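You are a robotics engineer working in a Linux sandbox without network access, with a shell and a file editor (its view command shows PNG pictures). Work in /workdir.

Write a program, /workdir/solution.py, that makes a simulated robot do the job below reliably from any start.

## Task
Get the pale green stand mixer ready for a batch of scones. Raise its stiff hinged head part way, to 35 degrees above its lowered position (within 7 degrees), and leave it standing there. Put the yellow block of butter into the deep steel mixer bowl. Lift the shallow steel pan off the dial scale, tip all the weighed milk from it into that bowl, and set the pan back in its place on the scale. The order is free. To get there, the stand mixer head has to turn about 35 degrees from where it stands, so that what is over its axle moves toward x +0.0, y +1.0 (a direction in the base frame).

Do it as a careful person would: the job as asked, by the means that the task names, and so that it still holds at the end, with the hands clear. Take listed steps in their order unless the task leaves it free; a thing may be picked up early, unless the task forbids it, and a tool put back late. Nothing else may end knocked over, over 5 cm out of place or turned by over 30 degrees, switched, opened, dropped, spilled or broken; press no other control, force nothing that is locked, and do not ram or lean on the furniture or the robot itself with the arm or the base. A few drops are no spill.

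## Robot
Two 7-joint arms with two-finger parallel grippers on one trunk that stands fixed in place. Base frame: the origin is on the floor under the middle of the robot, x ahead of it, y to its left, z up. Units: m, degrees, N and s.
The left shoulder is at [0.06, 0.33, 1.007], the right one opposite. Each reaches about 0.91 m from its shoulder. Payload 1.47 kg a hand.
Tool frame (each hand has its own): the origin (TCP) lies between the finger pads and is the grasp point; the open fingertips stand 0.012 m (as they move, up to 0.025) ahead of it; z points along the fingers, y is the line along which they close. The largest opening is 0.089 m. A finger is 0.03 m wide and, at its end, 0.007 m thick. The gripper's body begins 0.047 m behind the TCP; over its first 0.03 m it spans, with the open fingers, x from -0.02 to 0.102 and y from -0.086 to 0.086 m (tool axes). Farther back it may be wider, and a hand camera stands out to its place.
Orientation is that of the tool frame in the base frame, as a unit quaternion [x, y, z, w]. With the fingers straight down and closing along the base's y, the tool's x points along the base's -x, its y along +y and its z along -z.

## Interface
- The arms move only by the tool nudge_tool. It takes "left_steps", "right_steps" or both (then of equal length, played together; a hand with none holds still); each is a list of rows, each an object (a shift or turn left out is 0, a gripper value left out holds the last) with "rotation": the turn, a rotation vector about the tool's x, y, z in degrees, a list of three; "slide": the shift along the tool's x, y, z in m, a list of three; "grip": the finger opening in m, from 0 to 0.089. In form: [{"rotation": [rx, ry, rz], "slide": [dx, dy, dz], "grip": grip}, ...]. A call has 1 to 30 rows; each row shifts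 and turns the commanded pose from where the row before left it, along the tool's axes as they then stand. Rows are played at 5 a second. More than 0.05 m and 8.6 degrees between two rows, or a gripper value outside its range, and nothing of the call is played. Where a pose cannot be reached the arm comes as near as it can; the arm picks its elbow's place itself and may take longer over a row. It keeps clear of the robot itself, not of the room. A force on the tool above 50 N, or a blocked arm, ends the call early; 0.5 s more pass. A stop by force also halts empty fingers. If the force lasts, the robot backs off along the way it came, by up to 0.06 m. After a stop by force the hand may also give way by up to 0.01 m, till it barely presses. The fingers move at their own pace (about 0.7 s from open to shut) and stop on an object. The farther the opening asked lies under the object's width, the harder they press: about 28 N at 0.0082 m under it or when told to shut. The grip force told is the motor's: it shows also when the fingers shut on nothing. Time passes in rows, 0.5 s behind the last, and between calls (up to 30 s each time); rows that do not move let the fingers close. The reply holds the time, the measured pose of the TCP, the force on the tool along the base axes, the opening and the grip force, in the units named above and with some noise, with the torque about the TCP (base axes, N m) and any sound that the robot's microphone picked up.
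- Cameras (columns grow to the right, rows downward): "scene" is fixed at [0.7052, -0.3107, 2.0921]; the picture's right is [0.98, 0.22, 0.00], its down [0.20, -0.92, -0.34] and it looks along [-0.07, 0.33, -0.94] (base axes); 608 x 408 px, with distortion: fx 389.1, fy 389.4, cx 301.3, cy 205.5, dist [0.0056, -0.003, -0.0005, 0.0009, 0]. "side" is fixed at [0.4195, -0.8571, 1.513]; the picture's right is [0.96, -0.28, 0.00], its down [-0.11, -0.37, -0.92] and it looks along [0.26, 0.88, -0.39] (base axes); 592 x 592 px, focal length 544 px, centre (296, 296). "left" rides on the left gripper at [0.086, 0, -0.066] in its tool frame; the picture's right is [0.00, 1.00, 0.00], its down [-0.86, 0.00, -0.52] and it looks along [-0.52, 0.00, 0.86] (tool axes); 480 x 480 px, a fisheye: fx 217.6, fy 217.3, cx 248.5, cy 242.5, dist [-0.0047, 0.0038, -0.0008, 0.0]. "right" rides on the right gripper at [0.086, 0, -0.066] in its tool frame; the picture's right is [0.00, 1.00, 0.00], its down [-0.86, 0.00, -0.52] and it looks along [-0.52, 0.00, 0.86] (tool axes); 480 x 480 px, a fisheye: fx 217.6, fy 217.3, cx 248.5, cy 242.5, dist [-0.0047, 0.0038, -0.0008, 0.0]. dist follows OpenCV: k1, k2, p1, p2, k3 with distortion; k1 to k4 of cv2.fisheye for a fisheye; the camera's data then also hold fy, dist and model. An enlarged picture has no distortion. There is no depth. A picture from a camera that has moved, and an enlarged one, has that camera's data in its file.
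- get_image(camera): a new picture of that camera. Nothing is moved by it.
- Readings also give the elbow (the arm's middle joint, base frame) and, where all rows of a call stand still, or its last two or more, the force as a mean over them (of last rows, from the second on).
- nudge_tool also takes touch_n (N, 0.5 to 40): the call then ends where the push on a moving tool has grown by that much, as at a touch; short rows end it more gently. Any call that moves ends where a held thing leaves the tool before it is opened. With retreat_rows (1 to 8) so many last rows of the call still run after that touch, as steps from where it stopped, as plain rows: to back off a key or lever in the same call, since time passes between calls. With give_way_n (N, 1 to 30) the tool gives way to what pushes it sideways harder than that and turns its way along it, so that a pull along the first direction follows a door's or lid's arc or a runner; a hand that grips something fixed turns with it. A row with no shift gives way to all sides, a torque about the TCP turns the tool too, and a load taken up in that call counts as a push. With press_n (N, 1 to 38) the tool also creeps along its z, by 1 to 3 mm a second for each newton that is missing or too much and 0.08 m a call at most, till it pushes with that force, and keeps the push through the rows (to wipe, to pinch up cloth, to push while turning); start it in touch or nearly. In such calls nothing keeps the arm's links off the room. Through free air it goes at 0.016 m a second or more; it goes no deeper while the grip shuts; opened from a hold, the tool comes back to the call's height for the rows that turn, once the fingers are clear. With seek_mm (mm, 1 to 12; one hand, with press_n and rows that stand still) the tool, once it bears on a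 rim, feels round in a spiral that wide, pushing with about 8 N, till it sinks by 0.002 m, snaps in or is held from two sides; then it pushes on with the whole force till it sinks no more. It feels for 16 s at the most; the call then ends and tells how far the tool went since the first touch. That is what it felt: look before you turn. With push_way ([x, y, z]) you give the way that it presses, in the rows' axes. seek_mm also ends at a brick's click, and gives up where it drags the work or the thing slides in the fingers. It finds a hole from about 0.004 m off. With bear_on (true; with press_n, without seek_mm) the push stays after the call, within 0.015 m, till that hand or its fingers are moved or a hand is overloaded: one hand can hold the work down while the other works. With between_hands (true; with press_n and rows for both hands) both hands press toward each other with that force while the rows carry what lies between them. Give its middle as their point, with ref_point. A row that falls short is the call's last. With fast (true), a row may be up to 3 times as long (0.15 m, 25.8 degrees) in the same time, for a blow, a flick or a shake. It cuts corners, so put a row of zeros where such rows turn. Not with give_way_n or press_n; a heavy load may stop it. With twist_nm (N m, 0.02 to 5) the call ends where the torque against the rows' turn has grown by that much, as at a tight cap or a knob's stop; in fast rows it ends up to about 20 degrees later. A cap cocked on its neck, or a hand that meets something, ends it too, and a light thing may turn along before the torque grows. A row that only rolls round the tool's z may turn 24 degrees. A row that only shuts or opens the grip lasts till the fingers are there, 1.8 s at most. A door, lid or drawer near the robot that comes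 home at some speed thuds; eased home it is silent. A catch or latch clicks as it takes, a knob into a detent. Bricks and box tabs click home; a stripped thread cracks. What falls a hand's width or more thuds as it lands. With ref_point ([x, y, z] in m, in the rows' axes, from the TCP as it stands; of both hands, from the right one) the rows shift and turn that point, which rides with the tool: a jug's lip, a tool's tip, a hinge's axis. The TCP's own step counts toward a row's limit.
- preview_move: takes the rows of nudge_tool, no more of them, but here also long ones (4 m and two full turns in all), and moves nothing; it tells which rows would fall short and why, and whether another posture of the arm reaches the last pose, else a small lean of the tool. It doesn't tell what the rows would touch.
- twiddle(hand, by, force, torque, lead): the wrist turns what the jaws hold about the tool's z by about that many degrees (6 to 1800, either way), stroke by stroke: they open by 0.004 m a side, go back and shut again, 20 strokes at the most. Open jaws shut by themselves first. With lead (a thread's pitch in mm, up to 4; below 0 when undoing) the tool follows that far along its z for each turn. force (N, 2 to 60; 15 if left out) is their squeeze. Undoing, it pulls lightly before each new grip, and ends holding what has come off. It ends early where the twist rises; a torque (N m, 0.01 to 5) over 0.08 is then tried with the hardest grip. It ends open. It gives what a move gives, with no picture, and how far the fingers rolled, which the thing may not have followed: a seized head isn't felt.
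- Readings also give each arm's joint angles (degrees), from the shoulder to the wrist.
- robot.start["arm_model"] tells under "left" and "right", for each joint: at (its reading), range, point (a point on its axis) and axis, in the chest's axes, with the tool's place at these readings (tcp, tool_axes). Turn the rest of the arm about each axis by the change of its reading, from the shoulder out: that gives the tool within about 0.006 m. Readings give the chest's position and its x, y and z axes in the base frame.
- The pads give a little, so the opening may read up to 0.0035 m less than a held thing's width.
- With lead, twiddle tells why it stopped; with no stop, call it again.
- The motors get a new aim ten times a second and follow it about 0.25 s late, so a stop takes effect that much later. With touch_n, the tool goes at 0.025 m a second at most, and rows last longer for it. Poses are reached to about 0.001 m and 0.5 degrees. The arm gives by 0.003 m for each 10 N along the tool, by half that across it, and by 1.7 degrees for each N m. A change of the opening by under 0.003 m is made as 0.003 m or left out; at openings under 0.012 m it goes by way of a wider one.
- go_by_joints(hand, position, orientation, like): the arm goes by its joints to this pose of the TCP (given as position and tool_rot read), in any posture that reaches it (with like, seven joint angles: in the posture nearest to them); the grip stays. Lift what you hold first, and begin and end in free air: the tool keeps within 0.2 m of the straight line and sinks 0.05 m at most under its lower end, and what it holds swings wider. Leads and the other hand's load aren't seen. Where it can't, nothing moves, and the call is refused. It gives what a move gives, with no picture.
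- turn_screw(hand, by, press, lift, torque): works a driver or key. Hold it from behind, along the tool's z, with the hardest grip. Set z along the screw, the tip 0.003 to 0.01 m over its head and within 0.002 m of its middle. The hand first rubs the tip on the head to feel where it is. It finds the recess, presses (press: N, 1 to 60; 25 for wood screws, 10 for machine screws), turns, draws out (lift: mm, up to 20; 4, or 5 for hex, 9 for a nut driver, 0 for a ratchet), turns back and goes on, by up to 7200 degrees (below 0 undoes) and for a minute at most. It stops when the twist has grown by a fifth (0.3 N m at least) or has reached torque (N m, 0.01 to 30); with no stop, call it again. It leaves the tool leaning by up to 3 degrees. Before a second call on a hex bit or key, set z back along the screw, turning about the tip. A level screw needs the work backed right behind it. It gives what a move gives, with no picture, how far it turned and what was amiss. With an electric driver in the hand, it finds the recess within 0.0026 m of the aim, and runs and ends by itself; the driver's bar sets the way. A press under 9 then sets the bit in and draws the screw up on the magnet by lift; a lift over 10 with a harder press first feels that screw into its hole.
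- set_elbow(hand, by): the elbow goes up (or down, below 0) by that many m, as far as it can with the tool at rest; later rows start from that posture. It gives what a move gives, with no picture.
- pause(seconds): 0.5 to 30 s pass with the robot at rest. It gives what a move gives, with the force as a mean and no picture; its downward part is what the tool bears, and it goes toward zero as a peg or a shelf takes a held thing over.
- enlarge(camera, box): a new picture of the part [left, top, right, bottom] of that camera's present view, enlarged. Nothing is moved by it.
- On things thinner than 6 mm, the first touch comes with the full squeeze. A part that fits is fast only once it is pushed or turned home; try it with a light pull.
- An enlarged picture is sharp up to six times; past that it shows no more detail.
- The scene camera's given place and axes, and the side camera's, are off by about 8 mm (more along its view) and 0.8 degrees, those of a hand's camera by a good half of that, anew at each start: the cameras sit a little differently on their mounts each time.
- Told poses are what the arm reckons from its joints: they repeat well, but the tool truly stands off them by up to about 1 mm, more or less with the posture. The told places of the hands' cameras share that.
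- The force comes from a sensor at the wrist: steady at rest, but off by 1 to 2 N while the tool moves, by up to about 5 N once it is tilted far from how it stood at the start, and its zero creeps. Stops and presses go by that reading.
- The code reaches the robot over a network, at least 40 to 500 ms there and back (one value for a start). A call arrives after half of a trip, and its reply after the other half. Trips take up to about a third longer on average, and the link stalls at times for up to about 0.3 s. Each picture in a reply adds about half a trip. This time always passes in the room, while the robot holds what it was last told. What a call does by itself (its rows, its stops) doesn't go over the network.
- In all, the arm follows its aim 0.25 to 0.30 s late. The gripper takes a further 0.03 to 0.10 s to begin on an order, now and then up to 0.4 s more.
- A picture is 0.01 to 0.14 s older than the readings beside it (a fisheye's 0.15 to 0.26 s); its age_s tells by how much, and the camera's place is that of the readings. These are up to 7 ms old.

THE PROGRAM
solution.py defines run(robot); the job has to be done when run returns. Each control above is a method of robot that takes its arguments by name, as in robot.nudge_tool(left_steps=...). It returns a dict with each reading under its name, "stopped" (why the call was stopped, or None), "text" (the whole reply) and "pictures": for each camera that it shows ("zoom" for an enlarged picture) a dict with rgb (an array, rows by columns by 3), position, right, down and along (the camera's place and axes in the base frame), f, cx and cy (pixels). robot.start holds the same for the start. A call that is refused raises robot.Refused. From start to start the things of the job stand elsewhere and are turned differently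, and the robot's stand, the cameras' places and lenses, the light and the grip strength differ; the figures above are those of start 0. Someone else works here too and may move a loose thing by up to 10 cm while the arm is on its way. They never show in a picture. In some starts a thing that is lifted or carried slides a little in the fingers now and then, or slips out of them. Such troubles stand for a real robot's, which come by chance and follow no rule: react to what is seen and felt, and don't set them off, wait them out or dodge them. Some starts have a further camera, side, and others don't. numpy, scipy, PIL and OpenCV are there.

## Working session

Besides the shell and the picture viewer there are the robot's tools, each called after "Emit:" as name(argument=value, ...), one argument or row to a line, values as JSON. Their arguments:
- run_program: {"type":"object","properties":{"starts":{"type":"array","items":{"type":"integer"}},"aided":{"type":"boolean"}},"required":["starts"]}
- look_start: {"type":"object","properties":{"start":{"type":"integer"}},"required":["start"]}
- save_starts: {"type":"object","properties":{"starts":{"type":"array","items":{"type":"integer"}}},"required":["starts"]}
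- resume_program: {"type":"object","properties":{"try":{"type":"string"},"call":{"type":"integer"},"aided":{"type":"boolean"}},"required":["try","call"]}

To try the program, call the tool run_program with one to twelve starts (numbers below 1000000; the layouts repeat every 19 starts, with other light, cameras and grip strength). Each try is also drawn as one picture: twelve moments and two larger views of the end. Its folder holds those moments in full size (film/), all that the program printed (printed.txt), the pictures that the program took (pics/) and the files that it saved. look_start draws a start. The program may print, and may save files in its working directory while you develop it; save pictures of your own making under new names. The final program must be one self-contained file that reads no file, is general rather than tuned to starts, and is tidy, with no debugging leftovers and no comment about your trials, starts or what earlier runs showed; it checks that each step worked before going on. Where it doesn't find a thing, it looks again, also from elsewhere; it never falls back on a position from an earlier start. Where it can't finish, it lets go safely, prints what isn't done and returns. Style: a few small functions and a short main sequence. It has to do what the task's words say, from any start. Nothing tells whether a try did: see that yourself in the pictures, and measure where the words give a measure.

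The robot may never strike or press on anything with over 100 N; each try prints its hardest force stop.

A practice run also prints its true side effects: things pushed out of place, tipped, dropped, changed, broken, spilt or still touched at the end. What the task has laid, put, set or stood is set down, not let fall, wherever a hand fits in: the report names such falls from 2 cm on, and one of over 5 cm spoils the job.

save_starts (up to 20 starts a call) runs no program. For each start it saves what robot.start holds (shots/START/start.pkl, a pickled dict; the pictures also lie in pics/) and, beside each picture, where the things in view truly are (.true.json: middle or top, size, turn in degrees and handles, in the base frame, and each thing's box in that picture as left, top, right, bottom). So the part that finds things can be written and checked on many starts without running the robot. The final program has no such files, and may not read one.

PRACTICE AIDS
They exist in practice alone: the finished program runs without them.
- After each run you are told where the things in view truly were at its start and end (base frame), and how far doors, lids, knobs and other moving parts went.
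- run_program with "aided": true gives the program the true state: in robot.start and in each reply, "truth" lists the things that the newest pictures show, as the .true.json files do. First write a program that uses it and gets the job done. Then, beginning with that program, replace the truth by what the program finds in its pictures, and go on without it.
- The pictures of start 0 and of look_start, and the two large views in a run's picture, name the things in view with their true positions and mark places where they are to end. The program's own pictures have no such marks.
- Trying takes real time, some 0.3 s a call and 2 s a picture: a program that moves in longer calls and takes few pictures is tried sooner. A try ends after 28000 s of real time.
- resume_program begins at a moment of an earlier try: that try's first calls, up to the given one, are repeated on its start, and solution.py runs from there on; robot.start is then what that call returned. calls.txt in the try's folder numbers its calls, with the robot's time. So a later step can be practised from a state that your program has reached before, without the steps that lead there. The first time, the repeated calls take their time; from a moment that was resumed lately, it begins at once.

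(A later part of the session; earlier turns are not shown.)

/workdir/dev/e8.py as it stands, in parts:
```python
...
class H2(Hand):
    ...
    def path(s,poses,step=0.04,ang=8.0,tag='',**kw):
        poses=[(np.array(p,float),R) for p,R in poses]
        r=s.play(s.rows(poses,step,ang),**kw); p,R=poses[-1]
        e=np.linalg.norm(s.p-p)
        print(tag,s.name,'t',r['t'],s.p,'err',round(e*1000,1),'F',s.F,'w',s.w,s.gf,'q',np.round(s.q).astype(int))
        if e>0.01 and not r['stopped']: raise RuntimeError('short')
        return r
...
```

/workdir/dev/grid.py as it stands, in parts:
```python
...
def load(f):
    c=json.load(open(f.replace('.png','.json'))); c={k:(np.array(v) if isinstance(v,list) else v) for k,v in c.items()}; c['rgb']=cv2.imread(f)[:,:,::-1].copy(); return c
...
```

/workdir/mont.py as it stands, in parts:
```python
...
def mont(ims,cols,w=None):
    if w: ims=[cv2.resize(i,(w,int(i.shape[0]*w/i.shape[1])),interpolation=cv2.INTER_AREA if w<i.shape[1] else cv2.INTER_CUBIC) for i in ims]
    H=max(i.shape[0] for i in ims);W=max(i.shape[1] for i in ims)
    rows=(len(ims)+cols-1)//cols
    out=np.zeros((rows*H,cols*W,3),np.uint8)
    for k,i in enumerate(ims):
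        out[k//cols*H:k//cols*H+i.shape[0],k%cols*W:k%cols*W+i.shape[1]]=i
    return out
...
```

```bash
cd /workdir && ls && ls runs dev v | head -150 && cat dev/lib0.py dev/e7.py
```

```text
dev
mont.py
pics
runs
shots
solution.py
start0
summ.py
v
dev:
e1.py
e2.py
e3.py
e4.py
e5.py
e6.py
e7.py
e8.py
grid.py
kin.py
lib0.py
reach.py

runs:
002_start0
003_start0
004_start0
005_start0
006_start0
006_start11
007_start0
007_start11
007_start2
007_start3
008_start0
008_start1
008_start11
008_start14
008_start15
008_start17
008_start18
008_start5
008_start7
008_start8
009_start14
009_start15
009_start7
009_start8

v:
a.png
b.png
import numpy as np, cv2, pickle, json
from scipy.spatial.transform import Rotation as Rot
UP=np.array([0,0,1.0])
def unit(v):
    v=np.asarray(v,float); return v/np.linalg.norm(v)
def frame(z,y):
    z=unit(z); y=unit(np.asarray(y,float)-np.dot(y,z)*z); return np.column_stack([np.cross(y,z),y,z])
def turn(axis,deg): return Rot.from_rotvec(unit(axis)*np.radians(deg)).as_matrix()
class Hand:
    def __init__(s,robot,name):
        s.robot=robot; s.name=name; s.read(robot.start)
    def read(s,r):
        n=s.name; s.r=r
        s.p=np.array(r[n+'_position']); s.R=Rot.from_quat(r[n+'_tool_rot']).as_matrix()
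        s.F=np.array(r[n+'_contact_force']); s.T=np.array(r[n+'_ft_torque']); s.w=r[n+'_width']; s.gf=r[n+'_gripper_force']; s.q=r[n+'_joint angles']
        return r
    def rows(s,poses,step=0.04,ang=8.0):
        p,R=s.p,s.R; rows=[]
        for p1,R1 in poses:
            rv=Rot.from_matrix(R.T@R1).as_rotvec()
            n=int(max(1,np.ceil(max(np.linalg.norm(p1-p)/step,np.degrees(np.linalg.norm(rv))/ang))))
            d=(p1-p)/n
            for i in range(n):
                Ri=R@Rot.from_rotvec(rv*i/n).as_matrix()
                rows.append({'slide':(Ri.T@d).tolist(),'rotation':np.degrees(rv/n).tolist()})
            p,R=np.array(p1),R1
        return rows
    def play(s,rows,**kw):
        for i in range(0,len(rows),30):
            r=s.read(s.robot.nudge_tool(**{s.name+'_steps':rows[i:i+30]},**kw))
            if r['stopped']: print('STOPPED',r['stopped']); break
        return r
    def path(s,poses,step=0.04,ang=8.0,**kw):
        poses=[(np.array(p,float),R) for p,R in poses]
        r=s.play(s.rows(poses,step,ang),**kw)
        p,R=poses[-1]
        print(s.name,'t',r['t'],'at',s.p,'err mm',np.round((s.p-p)*1000,1),'deg',round(np.degrees(Rot.from_matrix(R.T@s.R).magnitude()),2),'F',s.F,'T',s.T,'w',s.w,s.gf,'q',s.q)
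        return r
    def go(s,p,R=None,**kw): return s.path([(p,s.R if R is None else R)],**kw)
    def grip(s,w):
        r=s.play([{'grip':w}]); print(s.name,'grip',w,'->',s.w,s.gf,'F',s.F,'T',s.T); return r
def project(c,P):
    P=np.asarray(P,float)-c['position']
    x,y,z=P@np.array(c['right']),P@np.array(c['down']),P@np.array(c['along'])
    k=c.get('dist')
    if c.get('model')=='fisheye':
        r=np.hypot(x,y)+1e-12; t=np.arctan2(r,z); td=t*(1+k[0]*t**2+k[1]*t**4+k[2]*t**6+k[3]*t**8); u,v=x*td/r,y*td/r
    else:
        u,v=x/z,y/z
        if k is not None:
            r2=u*u+v*v; g=1+k[0]*r2+k[1]*r2**2+k[4]*r2**3
            u,v=u*g+2*k[2]*u*v+k[3]*(r2+2*u*u),v*g+k[2]*(r2+2*v*v)+2*k[3]*u*v
    return np.stack([c['cx']+c['f']*u,c['cy']+c.get('fy',c['f'])*v],-1)
def truth(r): return {t['name']:t for t in (r['truth']['things'] if isinstance(r['truth'],dict) else r['truth'])}
def zoom(robot,cam,P,half):
    c=robot.start['pictures'][cam]; u,v=project(c,P); H,W=c['rgb'].shape[:2]
    b=[int(max(0,u-half)),int(max(0,v-half)),int(min(W,u+half)),int(min(H,v+half))]
    return robot.enlarge(camera=cam,box=b)
OUT=open('out.txt','w')
import builtins
def print(*a): builtins.print(*a,file=OUT,flush=True)
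LOG=[]
def ease(n):
    s=np.linspace(0,1,n+1)[1:]; return s-np.sin(2*np.pi*s)/(2*np.pi)
class H2(Hand):
    last={}
    def read(s,r):
        super().read(r)
        for n,t in truth(r).items():
            if n in('butter','mixer bowl','scale pan'):
                c=np.array(t['centre']); held=s.name=='right' and s.gf>5 and np.linalg.norm(c-s.p)<0.17 and n!='mixer bowl'
                key=(n,held); v=np.r_[(c-s.p)@s.R if held else c]
                if s.name=='right' or n not in getattr(H2,'held',()):
                    if key in H2.last and np.linalg.norm(v-H2.last[key])>0.003: print('  ** t',r['t'],n,'in hand' if held else 'world',H2.last[key].round(3),'->',v.round(3),'yaw',t['yaw'],'tilt',t['tilt'],'tcp',s.p)
                    H2.last[key]=v
        return r
    def path(s,poses,step=0.04,ang=8.0,tag='',**kw):
        poses=[(np.array(p,float),R) for p,R in poses]
        r=s.play(s.rows(poses,step,ang),**kw); p,R=poses[-1]
        e=np.linalg.norm(s.p-p)
        print(tag,s.name,'t',r['t'],s.p,'err',round(e*1000,1),'F',s.F,'w',s.w,s.gf,'q',np.round(s.q).astype(int))
        if e>0.01 and not r['stopped']: raise RuntimeError('short')
        return r
    def glide(s,p,R,n,**kw):
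        rv=Rot.from_matrix(s.R.T@R).as_rotvec()
        return s.path([(s.p+u*(p-s.p),s.R@Rot.from_rotvec(u*rv).as_matrix()) for u in ease(n)],**kw)
    def snap(s,tag,cam=None,P=None,half=70):
        r=zoom(s.robot,'scene',P,half) if P is not None else s.robot.get_image(camera=cam or s.name)
        s.read(r) if s.name+'_position' in r else None
        c=list(r['pictures'].values())[0]
        LOG.append(dict(tag=tag,cam=c,p=s.p,R=s.R,w=s.w,truth=truth(r),keys=list(r)))
def down(a): 
    x=turn(UP,a)@[1,0,0]; return frame(-UP,np.cross(-UP,x))
def head(robot,L,T):
    h=T['stand mixer head']; H=np.array(h['handles'][0]); piv=np.array(h['pivot']); ax=unit(h['axis'])
    back=np.cross(ax,UP); side=-ax
    z=unit(np.cos(np.radians(35))*side+np.sin(np.radians(35))*back)
    Rg=frame(z,-UP); G=H-0.01*z-0.005*side
    L.snap('L0')
    L.path([(G-0.11*z-0.08*side+0.05*UP,Rg),(G-0.11*z+0.04*UP,Rg)],tag='look'); L.snap('L1')
    L.grip(0.05)
    L.go(G-0.06*z,Rg); L.snap('L2')
    L.go(G,Rg,touch_n=8); L.grip(0.0); L.snap('L3')
    L.path([(piv+turn(ax,a)@(G-piv),turn(ax,a)@Rg) for a in 35*ease(20)],tag='raise')
    L.grip(0.05)
    L.go(L.p-0.06*L.R[:,2]); L.snap('L4')
    L.path([(L.p-0.08*L.R[:,2]-0.08*side,L.R),(robot.start['left_position'],down(180))]); L.snap('S1','scene')
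def bowlc(T):
    b=T['mixer bowl']; c=np.array(b['centre']); a=np.radians(b['yaw']); return np.array([c[0]-0.0185*np.cos(a),c[1]-0.0185*np.sin(a),1.05])
SH=np.array([0.06,-0.33,1.007])
def span(p,R):
    z=R[:,2]; v=SH-(p-0.247*z); a=v@z; return np.hypot(a,np.linalg.norm(v-a*z)-0.076)
def lean(p,R):
    p=np.array(p,float)
    for a in range(0,45,2):
        Q=turn(np.cross(p-SH,UP),a)@R
        if span(p,Q)<0.625: break
    return p,Q
def butter(robot,R):
    R.snap('R0')
    R.go([0.42,-0.3,1.2],down(90)); R.snap('R1')
    for h in (0.17,0.07,0.07):
        b=truth(R.r)['butter']; c=np.array(b['centre']); a=(b['yaw']+70)%180-70
        Rg=down(a); G=c-0.015*Rg[:,0]+[0,0,0.008]
        if h==0.17: R.path([((R.p+G+h*UP)/2,down((90+a)/2)),lean(G+h*UP,Rg)],tag='over')
        else: R.go(G+h*UP,Rg)
        R.snap('Rb%.2f'%h)
    R.go(G,touch_n=8)
    for w in (0.0595,0.0535,0.0505): R.grip(w)
    R.snap('Rheld0')
    R.glide(*lean([*G[:2],1.12],Rg),12,tag='lift'); R.snap('Rheld1')
    for h in (1.16,1.10):
        B=bowlc(truth(R.r)); Rb=down(np.degrees(np.arctan2(*(B-SH)[1::-1]))); D=B-0.023*Rb[:,0]
        R.glide(*lean([*D[:2],h],Rb),16 if h>1.15 else 5,tag='bowl'); R.snap('Rbowl%.2f'%h)
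    R.go([*D[:2],1.02],Rb)
    R.go([*D[:2],0.925],touch_n=3,tag='set'); print(truth(R.r)['butter']); R.snap('Rin')
    R.grip(0.066); R.path([([*D[:2],1.02],Rb),lean([*D[:2],1.16],Rb)]); R.snap('Rout'); print(truth(R.r)['butter'],truth(R.r)['mixer bowl'])
def pan(robot,R):
    T=truth(R.r)
    P=np.array(T['scale pan']['centre']); P[2]=1.168
    yaw=30; psi=55; pitch=46
    Rp=turn(UP,yaw); gR=frame(turn([0,1,0],pitch)@[1,0,0],turn([0,1,0],pitch)@UP); gp=np.array([-0.131,0,-0.006])
    G=P+Rp@gp; Rg=Rp@gR
    R.go(G-0.1*Rg[:,2]+0.07*UP,Rg,tag='panlook'); R.snap('Rp0'); R.snap('Zp0',P=P,half=80)
    R.grip(0.04)
    R.go(G-0.06*Rg[:,2],Rg); R.snap('Rp1')
    R.go(G,touch_n=5); R.snap('Rp2')
    R.play([{'grip':w} for w in (0.025,0.018,0.013)]); R.grip(0.0);  print(truth(R.r)['scale pan'])
    R.glide(G+[0,0,0.04],Rg,12,tag='lift'); print(R.T,truth(R.r)['scale pan']); R.snap('Rp3'); R.snap('Zp3',P=P,half=80)
    B=bowlc(truth(R.r))
    def pose(th,h,back=0.005):
        d=turn(UP,yaw+psi)@[1,0,0]; Q=turn(np.cross(UP,d),th)@Rp
        C=np.r_[B[:2],h]-back*d-Q@turn(UP,psi)@[0.137,0,0]
        return C+Q@gp,Q@gR
    R.glide(*pose(0,1.2),22,tag='carry'); R.snap('Rp4'); R.snap('S4','scene')
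    B=bowlc(truth(R.r))
    R.glide(*pose(10,1.11),15,tag='lower'); R.snap('Rp5'); R.snap('S5','scene')
    R.path([pose(t,np.interp(t,[10,35],[1.11,1.068])) for t in 10+58*ease(30)],tag='pour'); print(truth(R.r)['scale pan'])
    robot.pause(seconds=2); R.snap('Rp6')
    R.path([pose(t,np.interp(t,[0,10,35],[1.2,1.11,1.068])) for t in 68-68*ease(20)],tag='right')
    R.glide(G+[0,0,0.04],Rg,18,tag='back'); print(R.T,truth(R.r)['scale pan']); R.snap('Rp7'); R.snap('Zp7',P=P,half=80)
    R.go(G-[0,0,0.003],touch_n=3); print(truth(R.r)['scale pan'])
    R.grip(0.04); R.go(G-0.1*Rg[:,2]); R.snap('Rp8'); print(truth(R.r)['scale pan'])
    R.go([0.4,-0.33,1.25]); R.snap('S9','scene')
def run(robot):
    L,R=H2(robot,'left'),H2(robot,'right'); T=truth(robot.start)
    try:
        head(robot,L,T); R.read(L.r); butter(robot,R); pan(robot,R)
    except RuntimeError as e: print('FAILED',e)
    pickle.dump(LOG,open('log.pkl','wb'))
```

```bash
cd /workdir && cat dev/e8.py dev/grid.py dev/kin.py mont.py summ.py
```

```text
LOG=[]
def ease(n):
    s=np.linspace(0,1,n+1)[1:]; return s-np.sin(2*np.pi*s)/(2*np.pi)
class H2(Hand):
    last={}
    def read(s,r):
        super().read(r)
        for n,t in truth(r).items():
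            if n in('butter','mixer bowl','scale pan'):
                c=np.array(t['centre']); held=s.name=='right' and s.gf>5 and np.linalg.norm(c-s.p)<0.17 and n!='mixer bowl'
                key=(n,held); v=np.r_[(c-s.p)@s.R if held else c]
                if s.name=='right' or n not in getattr(H2,'held',()):
                    if key in H2.last and np.linalg.norm(v-H2.last[key])>0.003: print('  ** t',r['t'],n,'in hand' if held else 'world',H2.last[key].round(3),'->',v.round(3),'yaw',t['yaw'],'tilt',t['tilt'],'tcp',s.p)
                    H2.last[key]=v
        return r
    def path(s,poses,step=0.04,ang=8.0,tag='',**kw):
        poses=[(np.array(p,float),R) for p,R in poses]
        r=s.play(s.rows(poses,step,ang),**kw); p,R=poses[-1]
        e=np.linalg.norm(s.p-p)
        print(tag,s.name,'t',r['t'],s.p,'err',round(e*1000,1),'F',s.F,'w',s.w,s.gf,'q',np.round(s.q).astype(int))
        if e>0.01 and not r['stopped']: raise RuntimeError('short')
        return r
    def glide(s,p,R,n,**kw):
        rv=Rot.from_matrix(s.R.T@R).as_rotvec()
        return s.path([(s.p+u*(p-s.p),s.R@Rot.from_rotvec(u*rv).as_matrix()) for u in ease(n)],**kw)
    def snap(s,tag,cam=None,P=None,half=70):
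        r=zoom(s.robot,'scene',P,half) if P is not None else s.robot.get_image(camera=cam or s.name)
        s.read(r) if s.name+'_position' in r else None
        c=list(r['pictures'].values())[0]
        LOG.append(dict(tag=tag,cam=c,p=s.p,R=s.R,w=s.w,truth=truth(r),keys=list(r)))
def down(a): 
    x=turn(UP,a)@[1,0,0]; return frame(-UP,np.cross(-UP,x))

def bowlc(T):
    b=T['mixer bowl']; c=np.array(b['centre']); a=np.radians(b['yaw']); return np.array([c[0]-0.0185*np.cos(a),c[1]-0.0185*np.sin(a),1.05])
SH=np.array([0.06,-0.33,1.007])
def span(p,R):
    z=R[:,2]; v=SH-(p-0.247*z); a=v@z; return np.hypot(a,np.linalg.norm(v-a*z)-0.076)
def lean(p,R):
    p=np.array(p,float)
    for a in range(0,45,2):
        Q=turn(np.cross(p-SH,UP),a)@R
        if span(p,Q)<0.625: break
    return p,Q

import builtins
def print(*a): pass
def run(robot):
    R=H2(robot,'right')
    b=truth(R.r)['butter']; c=np.array(b['centre']); a=(b['yaw']+70)%180-70
    rng=np.random.default_rng(int(c[0]*1000)); out=open('out.txt','w')
    R.go([0.42,-0.3,1.2],down(90))
    Rg=down(a); G=c-0.015*Rg[:,0]+[0,0,0.008]
    R.path([((R.p+G+0.12*UP)/2,down((90+a)/2)),lean(G+0.12*UP,Rg),(G+0.04*UP,Rg)])
    for k in range(6):
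        b=truth(R.r)['butter']; c=np.array(b['centre']); a=(b['yaw']+70)%180-70
        da,dy=(rng.uniform(-3,3),rng.uniform(-.003,.003)) if k%2 else (0,0)
        Rg=down(a+da); G=c-0.015*Rg[:,0]+dy*Rg[:,1]+[0,0,0.008]
        R.go(G,Rg)
        line='da %4.1f dy %4.1f: '%(da,dy*1000)
        for w in (0.063,0.060,0.057,0.054,0.0509):
            r=R.grip(w); line+='%.1f/%.1f%s '%(R.w*1000,R.gf,'!' if r['stopped'] else '')
        r=R.glide(G+0.03*UP,Rg,5); line+='up %.1f/%.1f%s '%(R.w*1000,R.gf,'!' if r['stopped'] else '')+'tilt %d'%truth(R.r)['butter']['tilt']
        R.glide(G,Rg,5); R.grip(0.07)
        builtins.print(line,file=out,flush=True)
# rectify a picture onto a plane and draw a mm grid
import sys,json; sys.path.insert(0,'/workdir/dev')
from lib0 import *
def load(f):
    c=json.load(open(f.replace('.png','.json'))); c={k:(np.array(v) if isinstance(v,list) else v) for k,v in c.items()}; c['rgb']=cv2.imread(f)[:,:,::-1].copy(); return c
def rect(c,o,a,b,ra,rb,ppm=3000,grid=0.01):
    A,B=np.meshgrid(np.arange(ra[0],ra[1],1/ppm),np.arange(rb[1],rb[0],-1/ppm))
    uv=project(c,np.array(o)+A[...,None]*np.array(a)+B[...,None]*np.array(b)).astype(np.float32)
    im=cv2.remap(c['rgb'][:,:,::-1].copy(),uv[...,0]-.5,uv[...,1]-.5,cv2.INTER_CUBIC)
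    if grid:
        for s in np.arange(np.ceil(ra[0]/grid)*grid,ra[1],grid):
            for t in np.arange(np.ceil(rb[0]/grid)*grid,rb[1],grid):
                big=round(s/grid)%5==0 and round(t/grid)%5==0
                cv2.circle(im,(int((s-ra[0])*ppm),int((rb[1]-t)*ppm)),3 if big else 1,(255,0,0) if big else (0,0,255),-1)
    return im
import sys; sys.path.insert(0,'/workdir/dev')
from lib0 import *
S=pickle.load(open('/workdir/shots/0/start.pkl','rb'))
def rotm(a,t):
    K=np.array([[0,-a[2],a[1]],[a[2],0,-a[0]],[-a[1],a[0],0]]); return np.eye(3)+np.sin(t)*K+(1-np.cos(t))*K@K
class Arm:
    def __init__(s,name):
        m=S['arm_model'][name]; s.q0=np.array(m['at']); s.rng=np.array(m['range']); s.pt=np.array(m['point'])+S['chest position']; s.ax=np.array([unit(a) for a in m['axis']])
        s.tcp=np.array(m['tcp'])+S['chest position']; s.R0=Rot.from_matrix(np.array(m['tool_axes']).T).as_matrix()
        s.wrist_t=None
    def fk(s,q):
        R=np.eye(3);t=np.zeros(3);P=[];A=[]
        for i in range(7):
            P.append(R@s.pt[i]+t);A.append(R@s.ax[i])
            Ri=rotm(s.ax[i],np.radians(q[i]-s.q0[i])); t=t+R@(s.pt[i]-Ri@s.pt[i]); R=R@Ri
        return R@s.tcp+t,R@s.R0,np.array(P),np.array(A)
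    def ik(s,p,R,q,it=40):
        q=np.array(q,float); mid=s.rng.mean(1); half=(s.rng[:,1]-s.rng[:,0])/2
        for k in range(it):
            pc,Rc,P,A=s.fk(q)
            e=np.r_[p-pc,0.3*Rot.from_matrix(R@Rc.T).as_rotvec()]
            if np.linalg.norm(e)<3e-4 and k>2: break
            J=np.r_[np.cross(A,pc-P).T,0.3*A.T]
            Ji=J.T@np.linalg.inv(J@J.T+4e-4*np.eye(6))
            u=(q-mid)/half
            dq=Ji@e+(np.eye(7)-Ji@J)@(-0.15*u**7)
            dq*=min(1,0.3/max(1e-9,np.abs(dq).max()))
            q=np.clip(q+np.degrees(dq),s.rng[:,0],s.rng[:,1])
        return q,np.linalg.norm(e)
if __name__=='__main__':
    a=Arm('right'); p,R,P,A=a.fk([121.2,-60.2,-76.5,89.0,-134.3,38.9,-19.1]); print(p,R.round(2),P.round(3))
    for q4 in (-3,20,60,100,140,160,165,170,181):
        q=a.q0.copy(); q[3]=q4; P=a.fk(q)[2]; print(q4,np.linalg.norm(P[4]-P[0]))
    p,R,P,A=a.fk(a.q0); print((P-p)@R)
import sys,cv2,numpy as np
def mont(ims,cols,w=None):
    if w: ims=[cv2.resize(i,(w,int(i.shape[0]*w/i.shape[1])),interpolation=cv2.INTER_AREA if w<i.shape[1] else cv2.INTER_CUBIC) for i in ims]
    H=max(i.shape[0] for i in ims);W=max(i.shape[1] for i in ims)
    rows=(len(ims)+cols-1)//cols
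    out=np.zeros((rows*H,cols*W,3),np.uint8)
    for k,i in enumerate(ims):
        out[k//cols*H:k//cols*H+i.shape[0],k%cols*W:k%cols*W+i.shape[1]]=i
    return out
if __name__=='__main__':
    ims=[]
    for f in sys.argv[4:]:
        i=cv2.imread(f)
        if i is None: continue
        cv2.putText(i,f[-28:],(3,14),0,0.5,(0,0,255),1); ims.append(i)
    cv2.imwrite(sys.argv[1],mont(ims,int(sys.argv[2]),int(sys.argv[3]) or None))
import pickle,json,numpy as np,sys,glob
for i in range(19):
    s=pickle.load(open(f'shots/{i}/start.pkl','rb'))
    T={}
    for f in glob.glob(f'shots/{i}/pics/*.true.json'):
        for t in json.load(open(f))['things']: T[t['name']]=t
    print(i,list(s['pictures']), s['left_position'],s['right_position'], s['chest position'], s['pictures']['scene']['position'],s['pictures']['scene']['rgb'].shape, s['pictures']['scene']['f'],s['pictures']['left']['f'],s['pictures']['left']['rgb'].shape,s['pictures']['left'].get('model'))
    for n in ['stand mixer head','butter','mixer bowl','scale pan','stand mixer']:
        t=T.get(n)
        if t: print('   ',n,{k:v for k,v in t.items() if k not in('name','box','moves','tilt','shut_open')})
    print('    other',[k for k in T if k not in ['stand mixer head','butter','mixer bowl','scale pan','stand mixer','stand mixer speed dial','stand mixer beater']])
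```

```bash
cd /workdir && python3 summ.py | cut -c1-260 | head -60; ls shots/0/pics; python3 mont.py v/a.png 4 480 shots/{0,1,2,3,4,5,6,7,8,9,10,11}/pics/*scene.png
```

```text
0 ['scene', 'right', 'left', 'side'] [0.3278, 0.3298, 1.2293] [0.3267, -0.3297, 1.2297] [-0.0, -0.0, 1.0069] [ 0.7052 -0.3107  2.0921] (408, 608, 3) 389.1 217.6 (480, 480, 3) fisheye
    stand mixer head {'centre': [0.544, 0.33, 1.186], 'handles': [[0.544, 0.154, 1.188]], 'axis': [-1.0, 0.0, 0.0], 'pivot': [0.545, 0.455, 1.133], 'now': -0.0}
    butter {'centre': [0.726, -0.314, 0.918], 'size': [0.1, 0.055, 0.036], 'yaw': 32.0, 'foot_top_z': [0.9, 0.936]}
    mixer bowl {'centre': [0.528, 0.027, 0.975], 'size': [0.237, 0.2, 0.15], 'yaw': -178.0, 'foot_top_z': [0.9, 1.05], 'handles': [[0.416, 0.023, 1.0]]}
    scale pan {'centre': [0.872, -0.038, 1.147], 'size': [0.278, 0.271, 0.046], 'yaw': -180.0, 'foot_top_z': [1.124, 1.169]}
    stand mixer {'centre': [0.545, 0.32, 1.013], 'size': [0.254, 0.35, 0.224], 'yaw': 0.0, 'foot_top_z': [0.9, 1.125]}
    other []
1 ['scene', 'right', 'left', 'side'] [0.3269, 0.3304, 1.2294] [0.3271, -0.3307, 1.2298] [0.0001, -0.0001, 1.0069] [0.7583 0.2199 2.117 ] (408, 608, 3) 424.8 217.6 (480, 480, 3) fisheye
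    stand mixer head {'centre': [0.544, 0.28, 1.186], 'handles': [[0.544, 0.104, 1.188]], 'axis': [-1.0, 0.0, 0.0], 'pivot': [0.545, 0.405, 1.133], 'now': -0.0}
    butter {'centre': [0.717, -0.385, 0.918], 'size': [0.1, 0.055, 0.036], 'yaw': -159.0, 'foot_top_z': [0.9, 0.936]}
    mixer bowl {'centre': [0.505, -0.087, 0.975], 'size': [0.237, 0.2, 0.15], 'yaw': 179.0, 'foot_top_z': [0.9, 1.05], 'handles': [[0.393, -0.086, 1.0]]}
    scale pan {'centre': [0.872, -0.088, 1.147], 'size': [0.278, 0.271, 0.046], 'yaw': -180.0, 'foot_top_z': [1.124, 1.169]}
    stand mixer {'centre': [0.545, 0.27, 1.013], 'size': [0.254, 0.35, 0.224], 'yaw': 0.0, 'foot_top_z': [0.9, 1.125]}
    other []
2 ['scene', 'right', 'left', 'side'] [0.3273, 0.3298, 1.2301] [0.327, -0.3299, 1.2296] [0.0001, 0.0002, 1.007] [0.8498 0.069  2.122 ] (408, 608, 3) 327.7 217.6 (480, 480, 3) fisheye
    stand mixer head {'centre': [0.544, 0.33, 1.186], 'handles': [[0.544, 0.154, 1.188]], 'axis': [-1.0, 0.0, 0.0], 'pivot': [0.545, 0.455, 1.133], 'now': -0.0}
    butter {'centre': [0.596, -0.333, 0.918], 'size': [0.1, 0.055, 0.036], 'yaw': -16.0, 'foot_top_z': [0.9, 0.936]}
    mixer bowl {'centre': [0.516, -0.064, 0.975], 'size': [0.237, 0.2, 0.15], 'yaw': -55.0, 'foot_top_z': [0.9, 1.05], 'handles': [[0.58, -0.155, 1.0]]}
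    scale pan {'centre': [0.872, -0.038, 1.147], 'size': [0.278, 0.271, 0.046], 'yaw': -180.0, 'foot_top_z': [1.124, 1.169]}
    stand mixer {'centre': [0.545, 0.32, 1.013], 'size': [0.254, 0.35, 0.224], 'yaw': 0.0, 'foot_top_z': [0.9, 1.125]}
    other []
3 ['scene', 'right', 'left', 'side'] [0.3271, 0.3303, 1.2294] [0.3269, -0.3301, 1.2294] [-0.0, -0.0, 1.007] [ 0.829  -0.0788  2.1218] (408, 608, 3) 334.7 217.6 (480, 480, 3) fisheye
    stand mixer head {'centre': [0.544, 0.38, 1.186], 'handles': [[0.544, 0.204, 1.188]], 'axis': [-1.0, 0.0, 0.0], 'pivot': [0.545, 0.505, 1.133], 'now': -0.0}
    butter {'centre': [0.639, -0.271, 0.918], 'size': [0.1, 0.055, 0.036], 'yaw': -6.0, 'foot_top_z': [0.9, 0.936]}
    mixer bowl {'centre': [0.537, 0.043, 0.975], 'size': [0.237, 0.2, 0.15], 'yaw': 173.0, 'foot_top_z': [0.9, 1.05], 'handles': [[0.426, 0.057, 1.0]]}
    scale pan {'centre': [0.872, 0.012, 1.147], 'size': [0.278, 0.271, 0.046], 'yaw': -180.0, 'foot_top_z': [1.124, 1.169]}
    stand mixer {'centre': [0.545, 0.37, 1.013], 'size': [0.254, 0.35, 0.224], 'yaw': 0.0, 'foot_top_z': [0.9, 1.125]}
    other []
4 ['scene', 'right', 'left', 'side'] [0.3268, 0.3303, 1.2296] [0.327, -0.3303, 1.2294] [-0.0001, 0.0002, 1.0069] [ 0.7765 -0.0287  2.1336] (408, 608, 3) 315.6 217.6 (480, 480, 3) fisheye
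    stand mixer head {'centre': [0.544, 0.33, 1.186], 'handles': [[0.544, 0.154, 1.188]], 'axis': [-1.0, 0.0, 0.0], 'pivot': [0.545, 0.455, 1.133], 'now': -0.0}
    butter {'centre': [0.722, -0.304, 0.918], 'size': [0.1, 0.055, 0.036], 'yaw': 39.0, 'foot_top_z': [0.9, 0.936]}
    mixer bowl {'centre': [0.519, -0.027, 0.975], 'size': [0.237, 0.2, 0.15], 'yaw': -44.0, 'foot_top_z': [0.9, 1.05], 'handles': [[0.599, -0.105, 1.0]]}
    scale pan {'centre': [0.872, -0.038, 1.147], 'size': [0.278, 0.271, 0.046], 'yaw': -180.0, 'foot_top_z': [1.124, 1.169]}
    stand mixer {'centre': [0.545, 0.32, 1.013], 'size': [0.254, 0.35, 0.224], 'yaw': 0.0, 'foot_top_z': [0.9, 1.125]}
    other []
5 ['scene', 'right', 'left', 'side'] [0.3273, 0.3304, 1.2298] [0.3274, -0.33, 1.2295] [-0.0001, 0.0, 1.0069] [0.6929 0.0373 2.1517] (408, 608, 3) 329.4 217.6 (480, 480, 3) fisheye
    stand mixer head {'centre': [0.544, 0.33, 1.186], 'handles': [[0.544, 0.154, 1.188]], 'axis': [-1.0, 0.0, 0.0], 'pivot': [0.545, 0.455, 1.133], 'now': -0.0}
    butter {'centre': [0.492, -0.323, 0.918], 'size': [0.1, 0.055, 0.036], 'yaw': 10.0, 'foot_top_z': [0.9, 0.936]}
    mixer bowl {'centre': [0.583, -0.061, 0.975], 'size': [0.237, 0.2, 0.15], 'yaw': 88.0, 'foot_top_z': [0.9, 1.05], 'handles': [[0.587, 0.051, 1.0]]}
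    scale pan {'centre': [0.872, -0.038, 1.147], 'size': [0.278, 0.271, 0.046], 'yaw': -180.0, 'foot_top_z': [1.124, 1.169]}
    stand mixer {'centre': [0.545, 0.32, 1.013], 'size': [0.254, 0.35, 0.224], 'yaw': 0.0, 'foot_top_z': [0.9, 1.125]}
    other []
6 ['scene', 'right', 'left', 'side'] [0.3269, 0.3307, 1.2294] [0.3268, -0.3299, 1.229] [-0.0002, 0.0002, 1.0071] [0.6837 0.1146 2.1321] (408, 608, 3) 332.0 217.6 (480, 480, 3) fisheye
    stand mixer head {'centre': [0.544, 0.33, 1.186], 'handles': [[0.544, 0.154, 1.188]], 'axis': [-1.0, 0.0, 0.0], 'pivot': [0.545, 0.455, 1.133], 'now': -0.0}
    butter {'centre': [0.661, -0.29, 0.918], 'size': [0.1, 0.055, 0.036], 'yaw': 147.0, 'foot_top_z': [0.9, 0.936]}
    mixer bowl {'centre': [0.562, -0.07, 0.975], 'size': [0.237, 0.2, 0.15], 'yaw': 1.0, 'foot_top_z': [0.9, 1.05], 'handles': [[0.674, -0.068, 1.0]]}
    scale pan {'centre': [0.872, -0.038, 1.147], 'size': [0.278, 0.271, 0.046], 'yaw': -180.0, 'foot_top_z': [1.124, 1.169]}
    stand mixer {'centre': [0.545, 0.32, 1.013], 'size': [0.254, 0.35, 0.224], 'yaw': 0.0, 'foot_top_z': [0.9, 1.125]}
    other []
7 ['scene', 'right', 'left', 'side'] [0.3272, 0.3299, 1.2296] [0.3271, -0.3301, 1.2294] [-0.0, -0.0001, 1.0072] [ 0.7725 -0.1381  2.1491] (408, 608, 3) 389.0 217.6 (480, 480, 3) fisheye
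    stand mixer head {'centre': [0.544, 0.38, 1.186], 'handles': [[0.544, 0.204, 1.188]], 'axis': [-1.0, 0.0, 0.0], 'pivot': [0.545, 0.505, 1.133], 'now': -0.0}
    butter {'centre': [0.445, -0.27, 0.918], 'size': [0.1, 0.055, 0.036], 'yaw': 70.0, 'foot_top_z': [0.9, 0.936]}
    mixer bowl {'centre': [0.534, -0.013, 0.975], 'size': [0.237, 0.2, 0.15], 'yaw': 8.0, 'foot_top_z': [0.9, 1.05], 'handles': [[0.645, 0.003, 1.0]]}
    scale pan {'centre': [0.872, 0.012, 1.147], 'size': [0.278, 0.271, 0.046], 'yaw': -180.0, 'foot_top_z': [1.124, 1.169]}
    stand mixer {'centre': [0.545, 0.37, 1.013], 'size': [0.254, 0.35, 0.224], 'yaw': 0.0, 'foot_top_z': [0.9, 1.125]}
    other []
8 ['scene', 'right', 'left', 'side'] [0.3269, 0.3303, 1.2297] [0.327, -0.3299, 1.2294] [-0.0, -0.0, 1.0071] [ 0.8148 -0.0454  2.1134] (408, 608, 3) 294.7 217.6 (480, 480, 3) fisheye
    stand mixer head {'centre': [0.544, 0.28, 1.186], 'handles': [[0.544, 0.104, 1.188]], 'axis': [-1.0, 0.0, 0.0], 'pivot': [0.545, 0.405, 1.133], 'now': -0.0}
    butter {'centre': [0.718, -0.283, 0.918], 'size': [0.1, 0.055, 0.036], 'yaw': -101.0, 'foot_top_z': [0.9, 0.936]}
    mixer bowl {'centre': [0.524, -0.136, 0.975], 'size': [0.237, 0.2, 0.15], 'yaw': 87.0, 'foot_top_z': [0.9, 1.05], 'handles': [[0.53, -0.024, 1.0]]}
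000_left.json
000_left.png
000_left.true.json
000_right.json
000_right.png
000_right.true.json
000_scene.json
000_scene.png
000_scene.true.json
000_side.json
000_side.png
000_side.true.json
```

View /workdir/v/a.png

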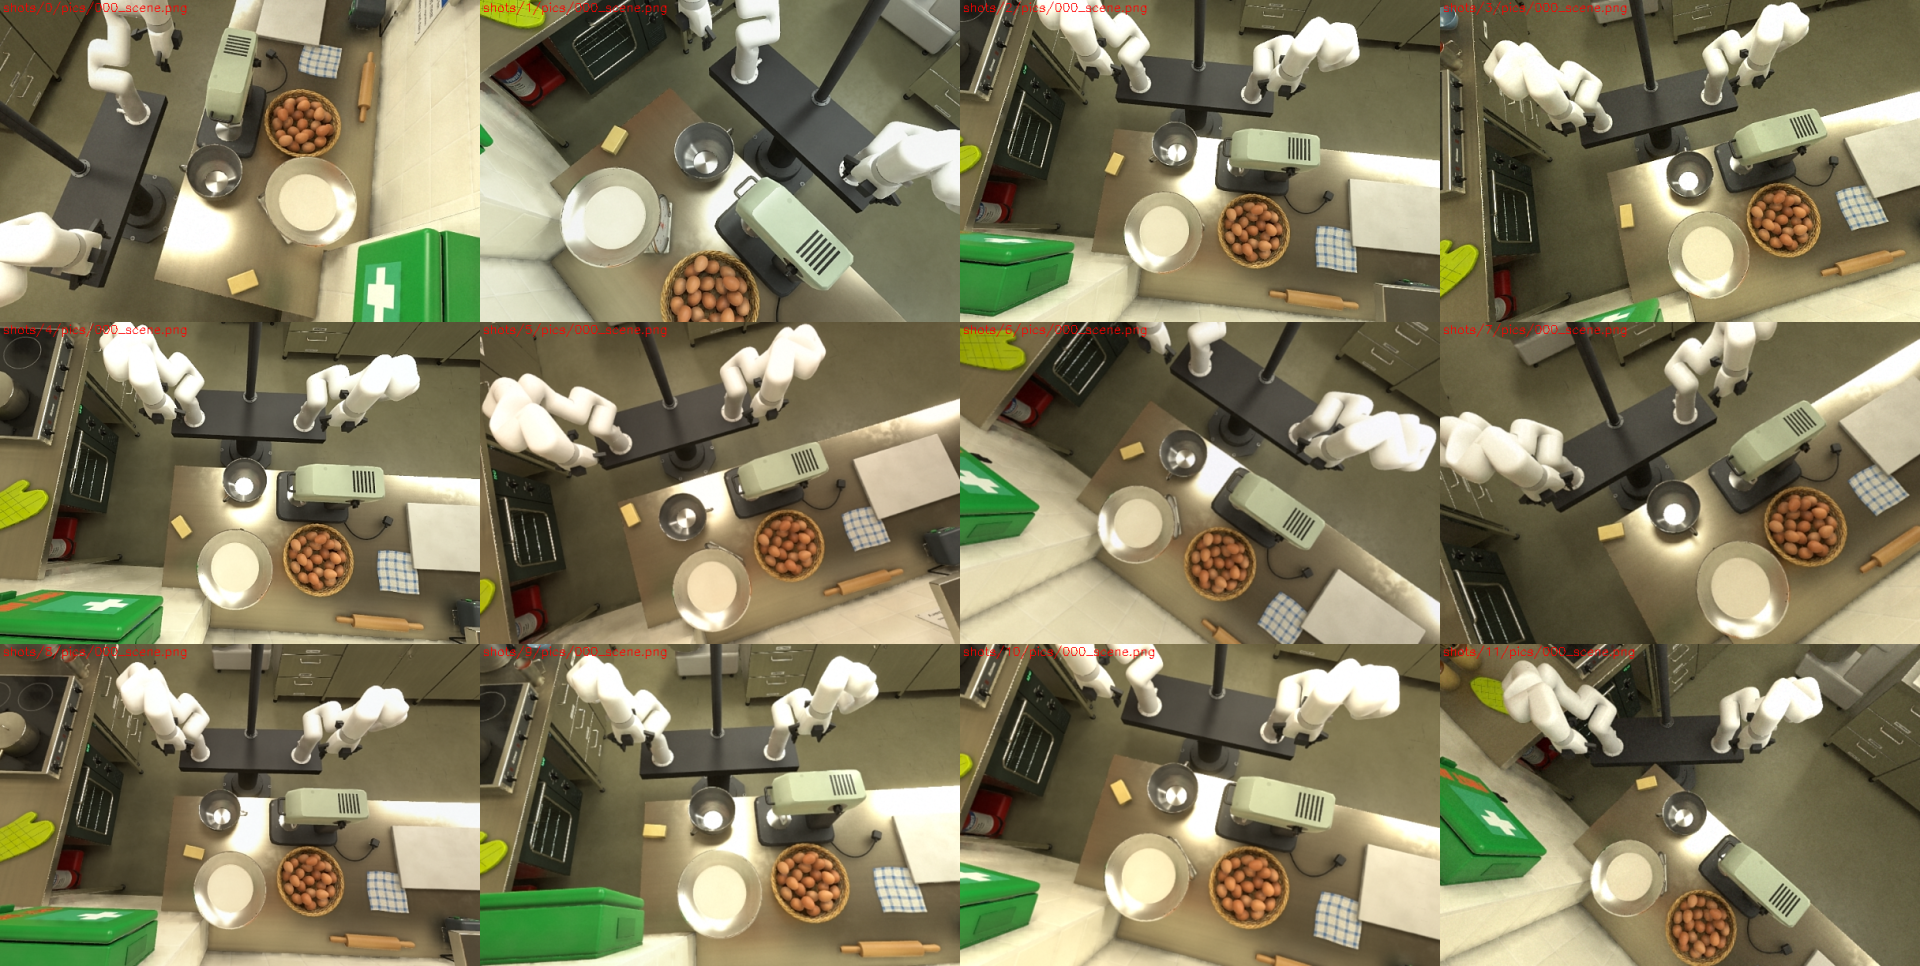

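```bash
cd /workdir && cat > dev/showlog.py <<'E'
import sys,pickle,cv2,numpy as np
sys.path.insert(0,'/workdir')
from mont import mont
def logs(s): return pickle.load(open(f'/workdir/runs/008_start{s}/log.pkl','rb'))
if __name__=='__main__':
    starts=sys.argv[1].split(','); tags=sys.argv[2].split(','); ims=[]
    for s in starts:
        for e in logs(s):
            if e['tag'] in tags or tags==['all']:
                i=e['cam']['rgb'][:,:,::-1].copy(); cv2.putText(i,s+' '+e['tag'],(3,14),0,0.5,(0,0,255),1); ims.append(i)
    cv2.imwrite('/workdir/v/a.png',mont(ims,int(sys.argv[3]),int(sys.argv[4])))
E
python3 dev/showlog.py 0 all 6 320
```

```text
(no output)
```

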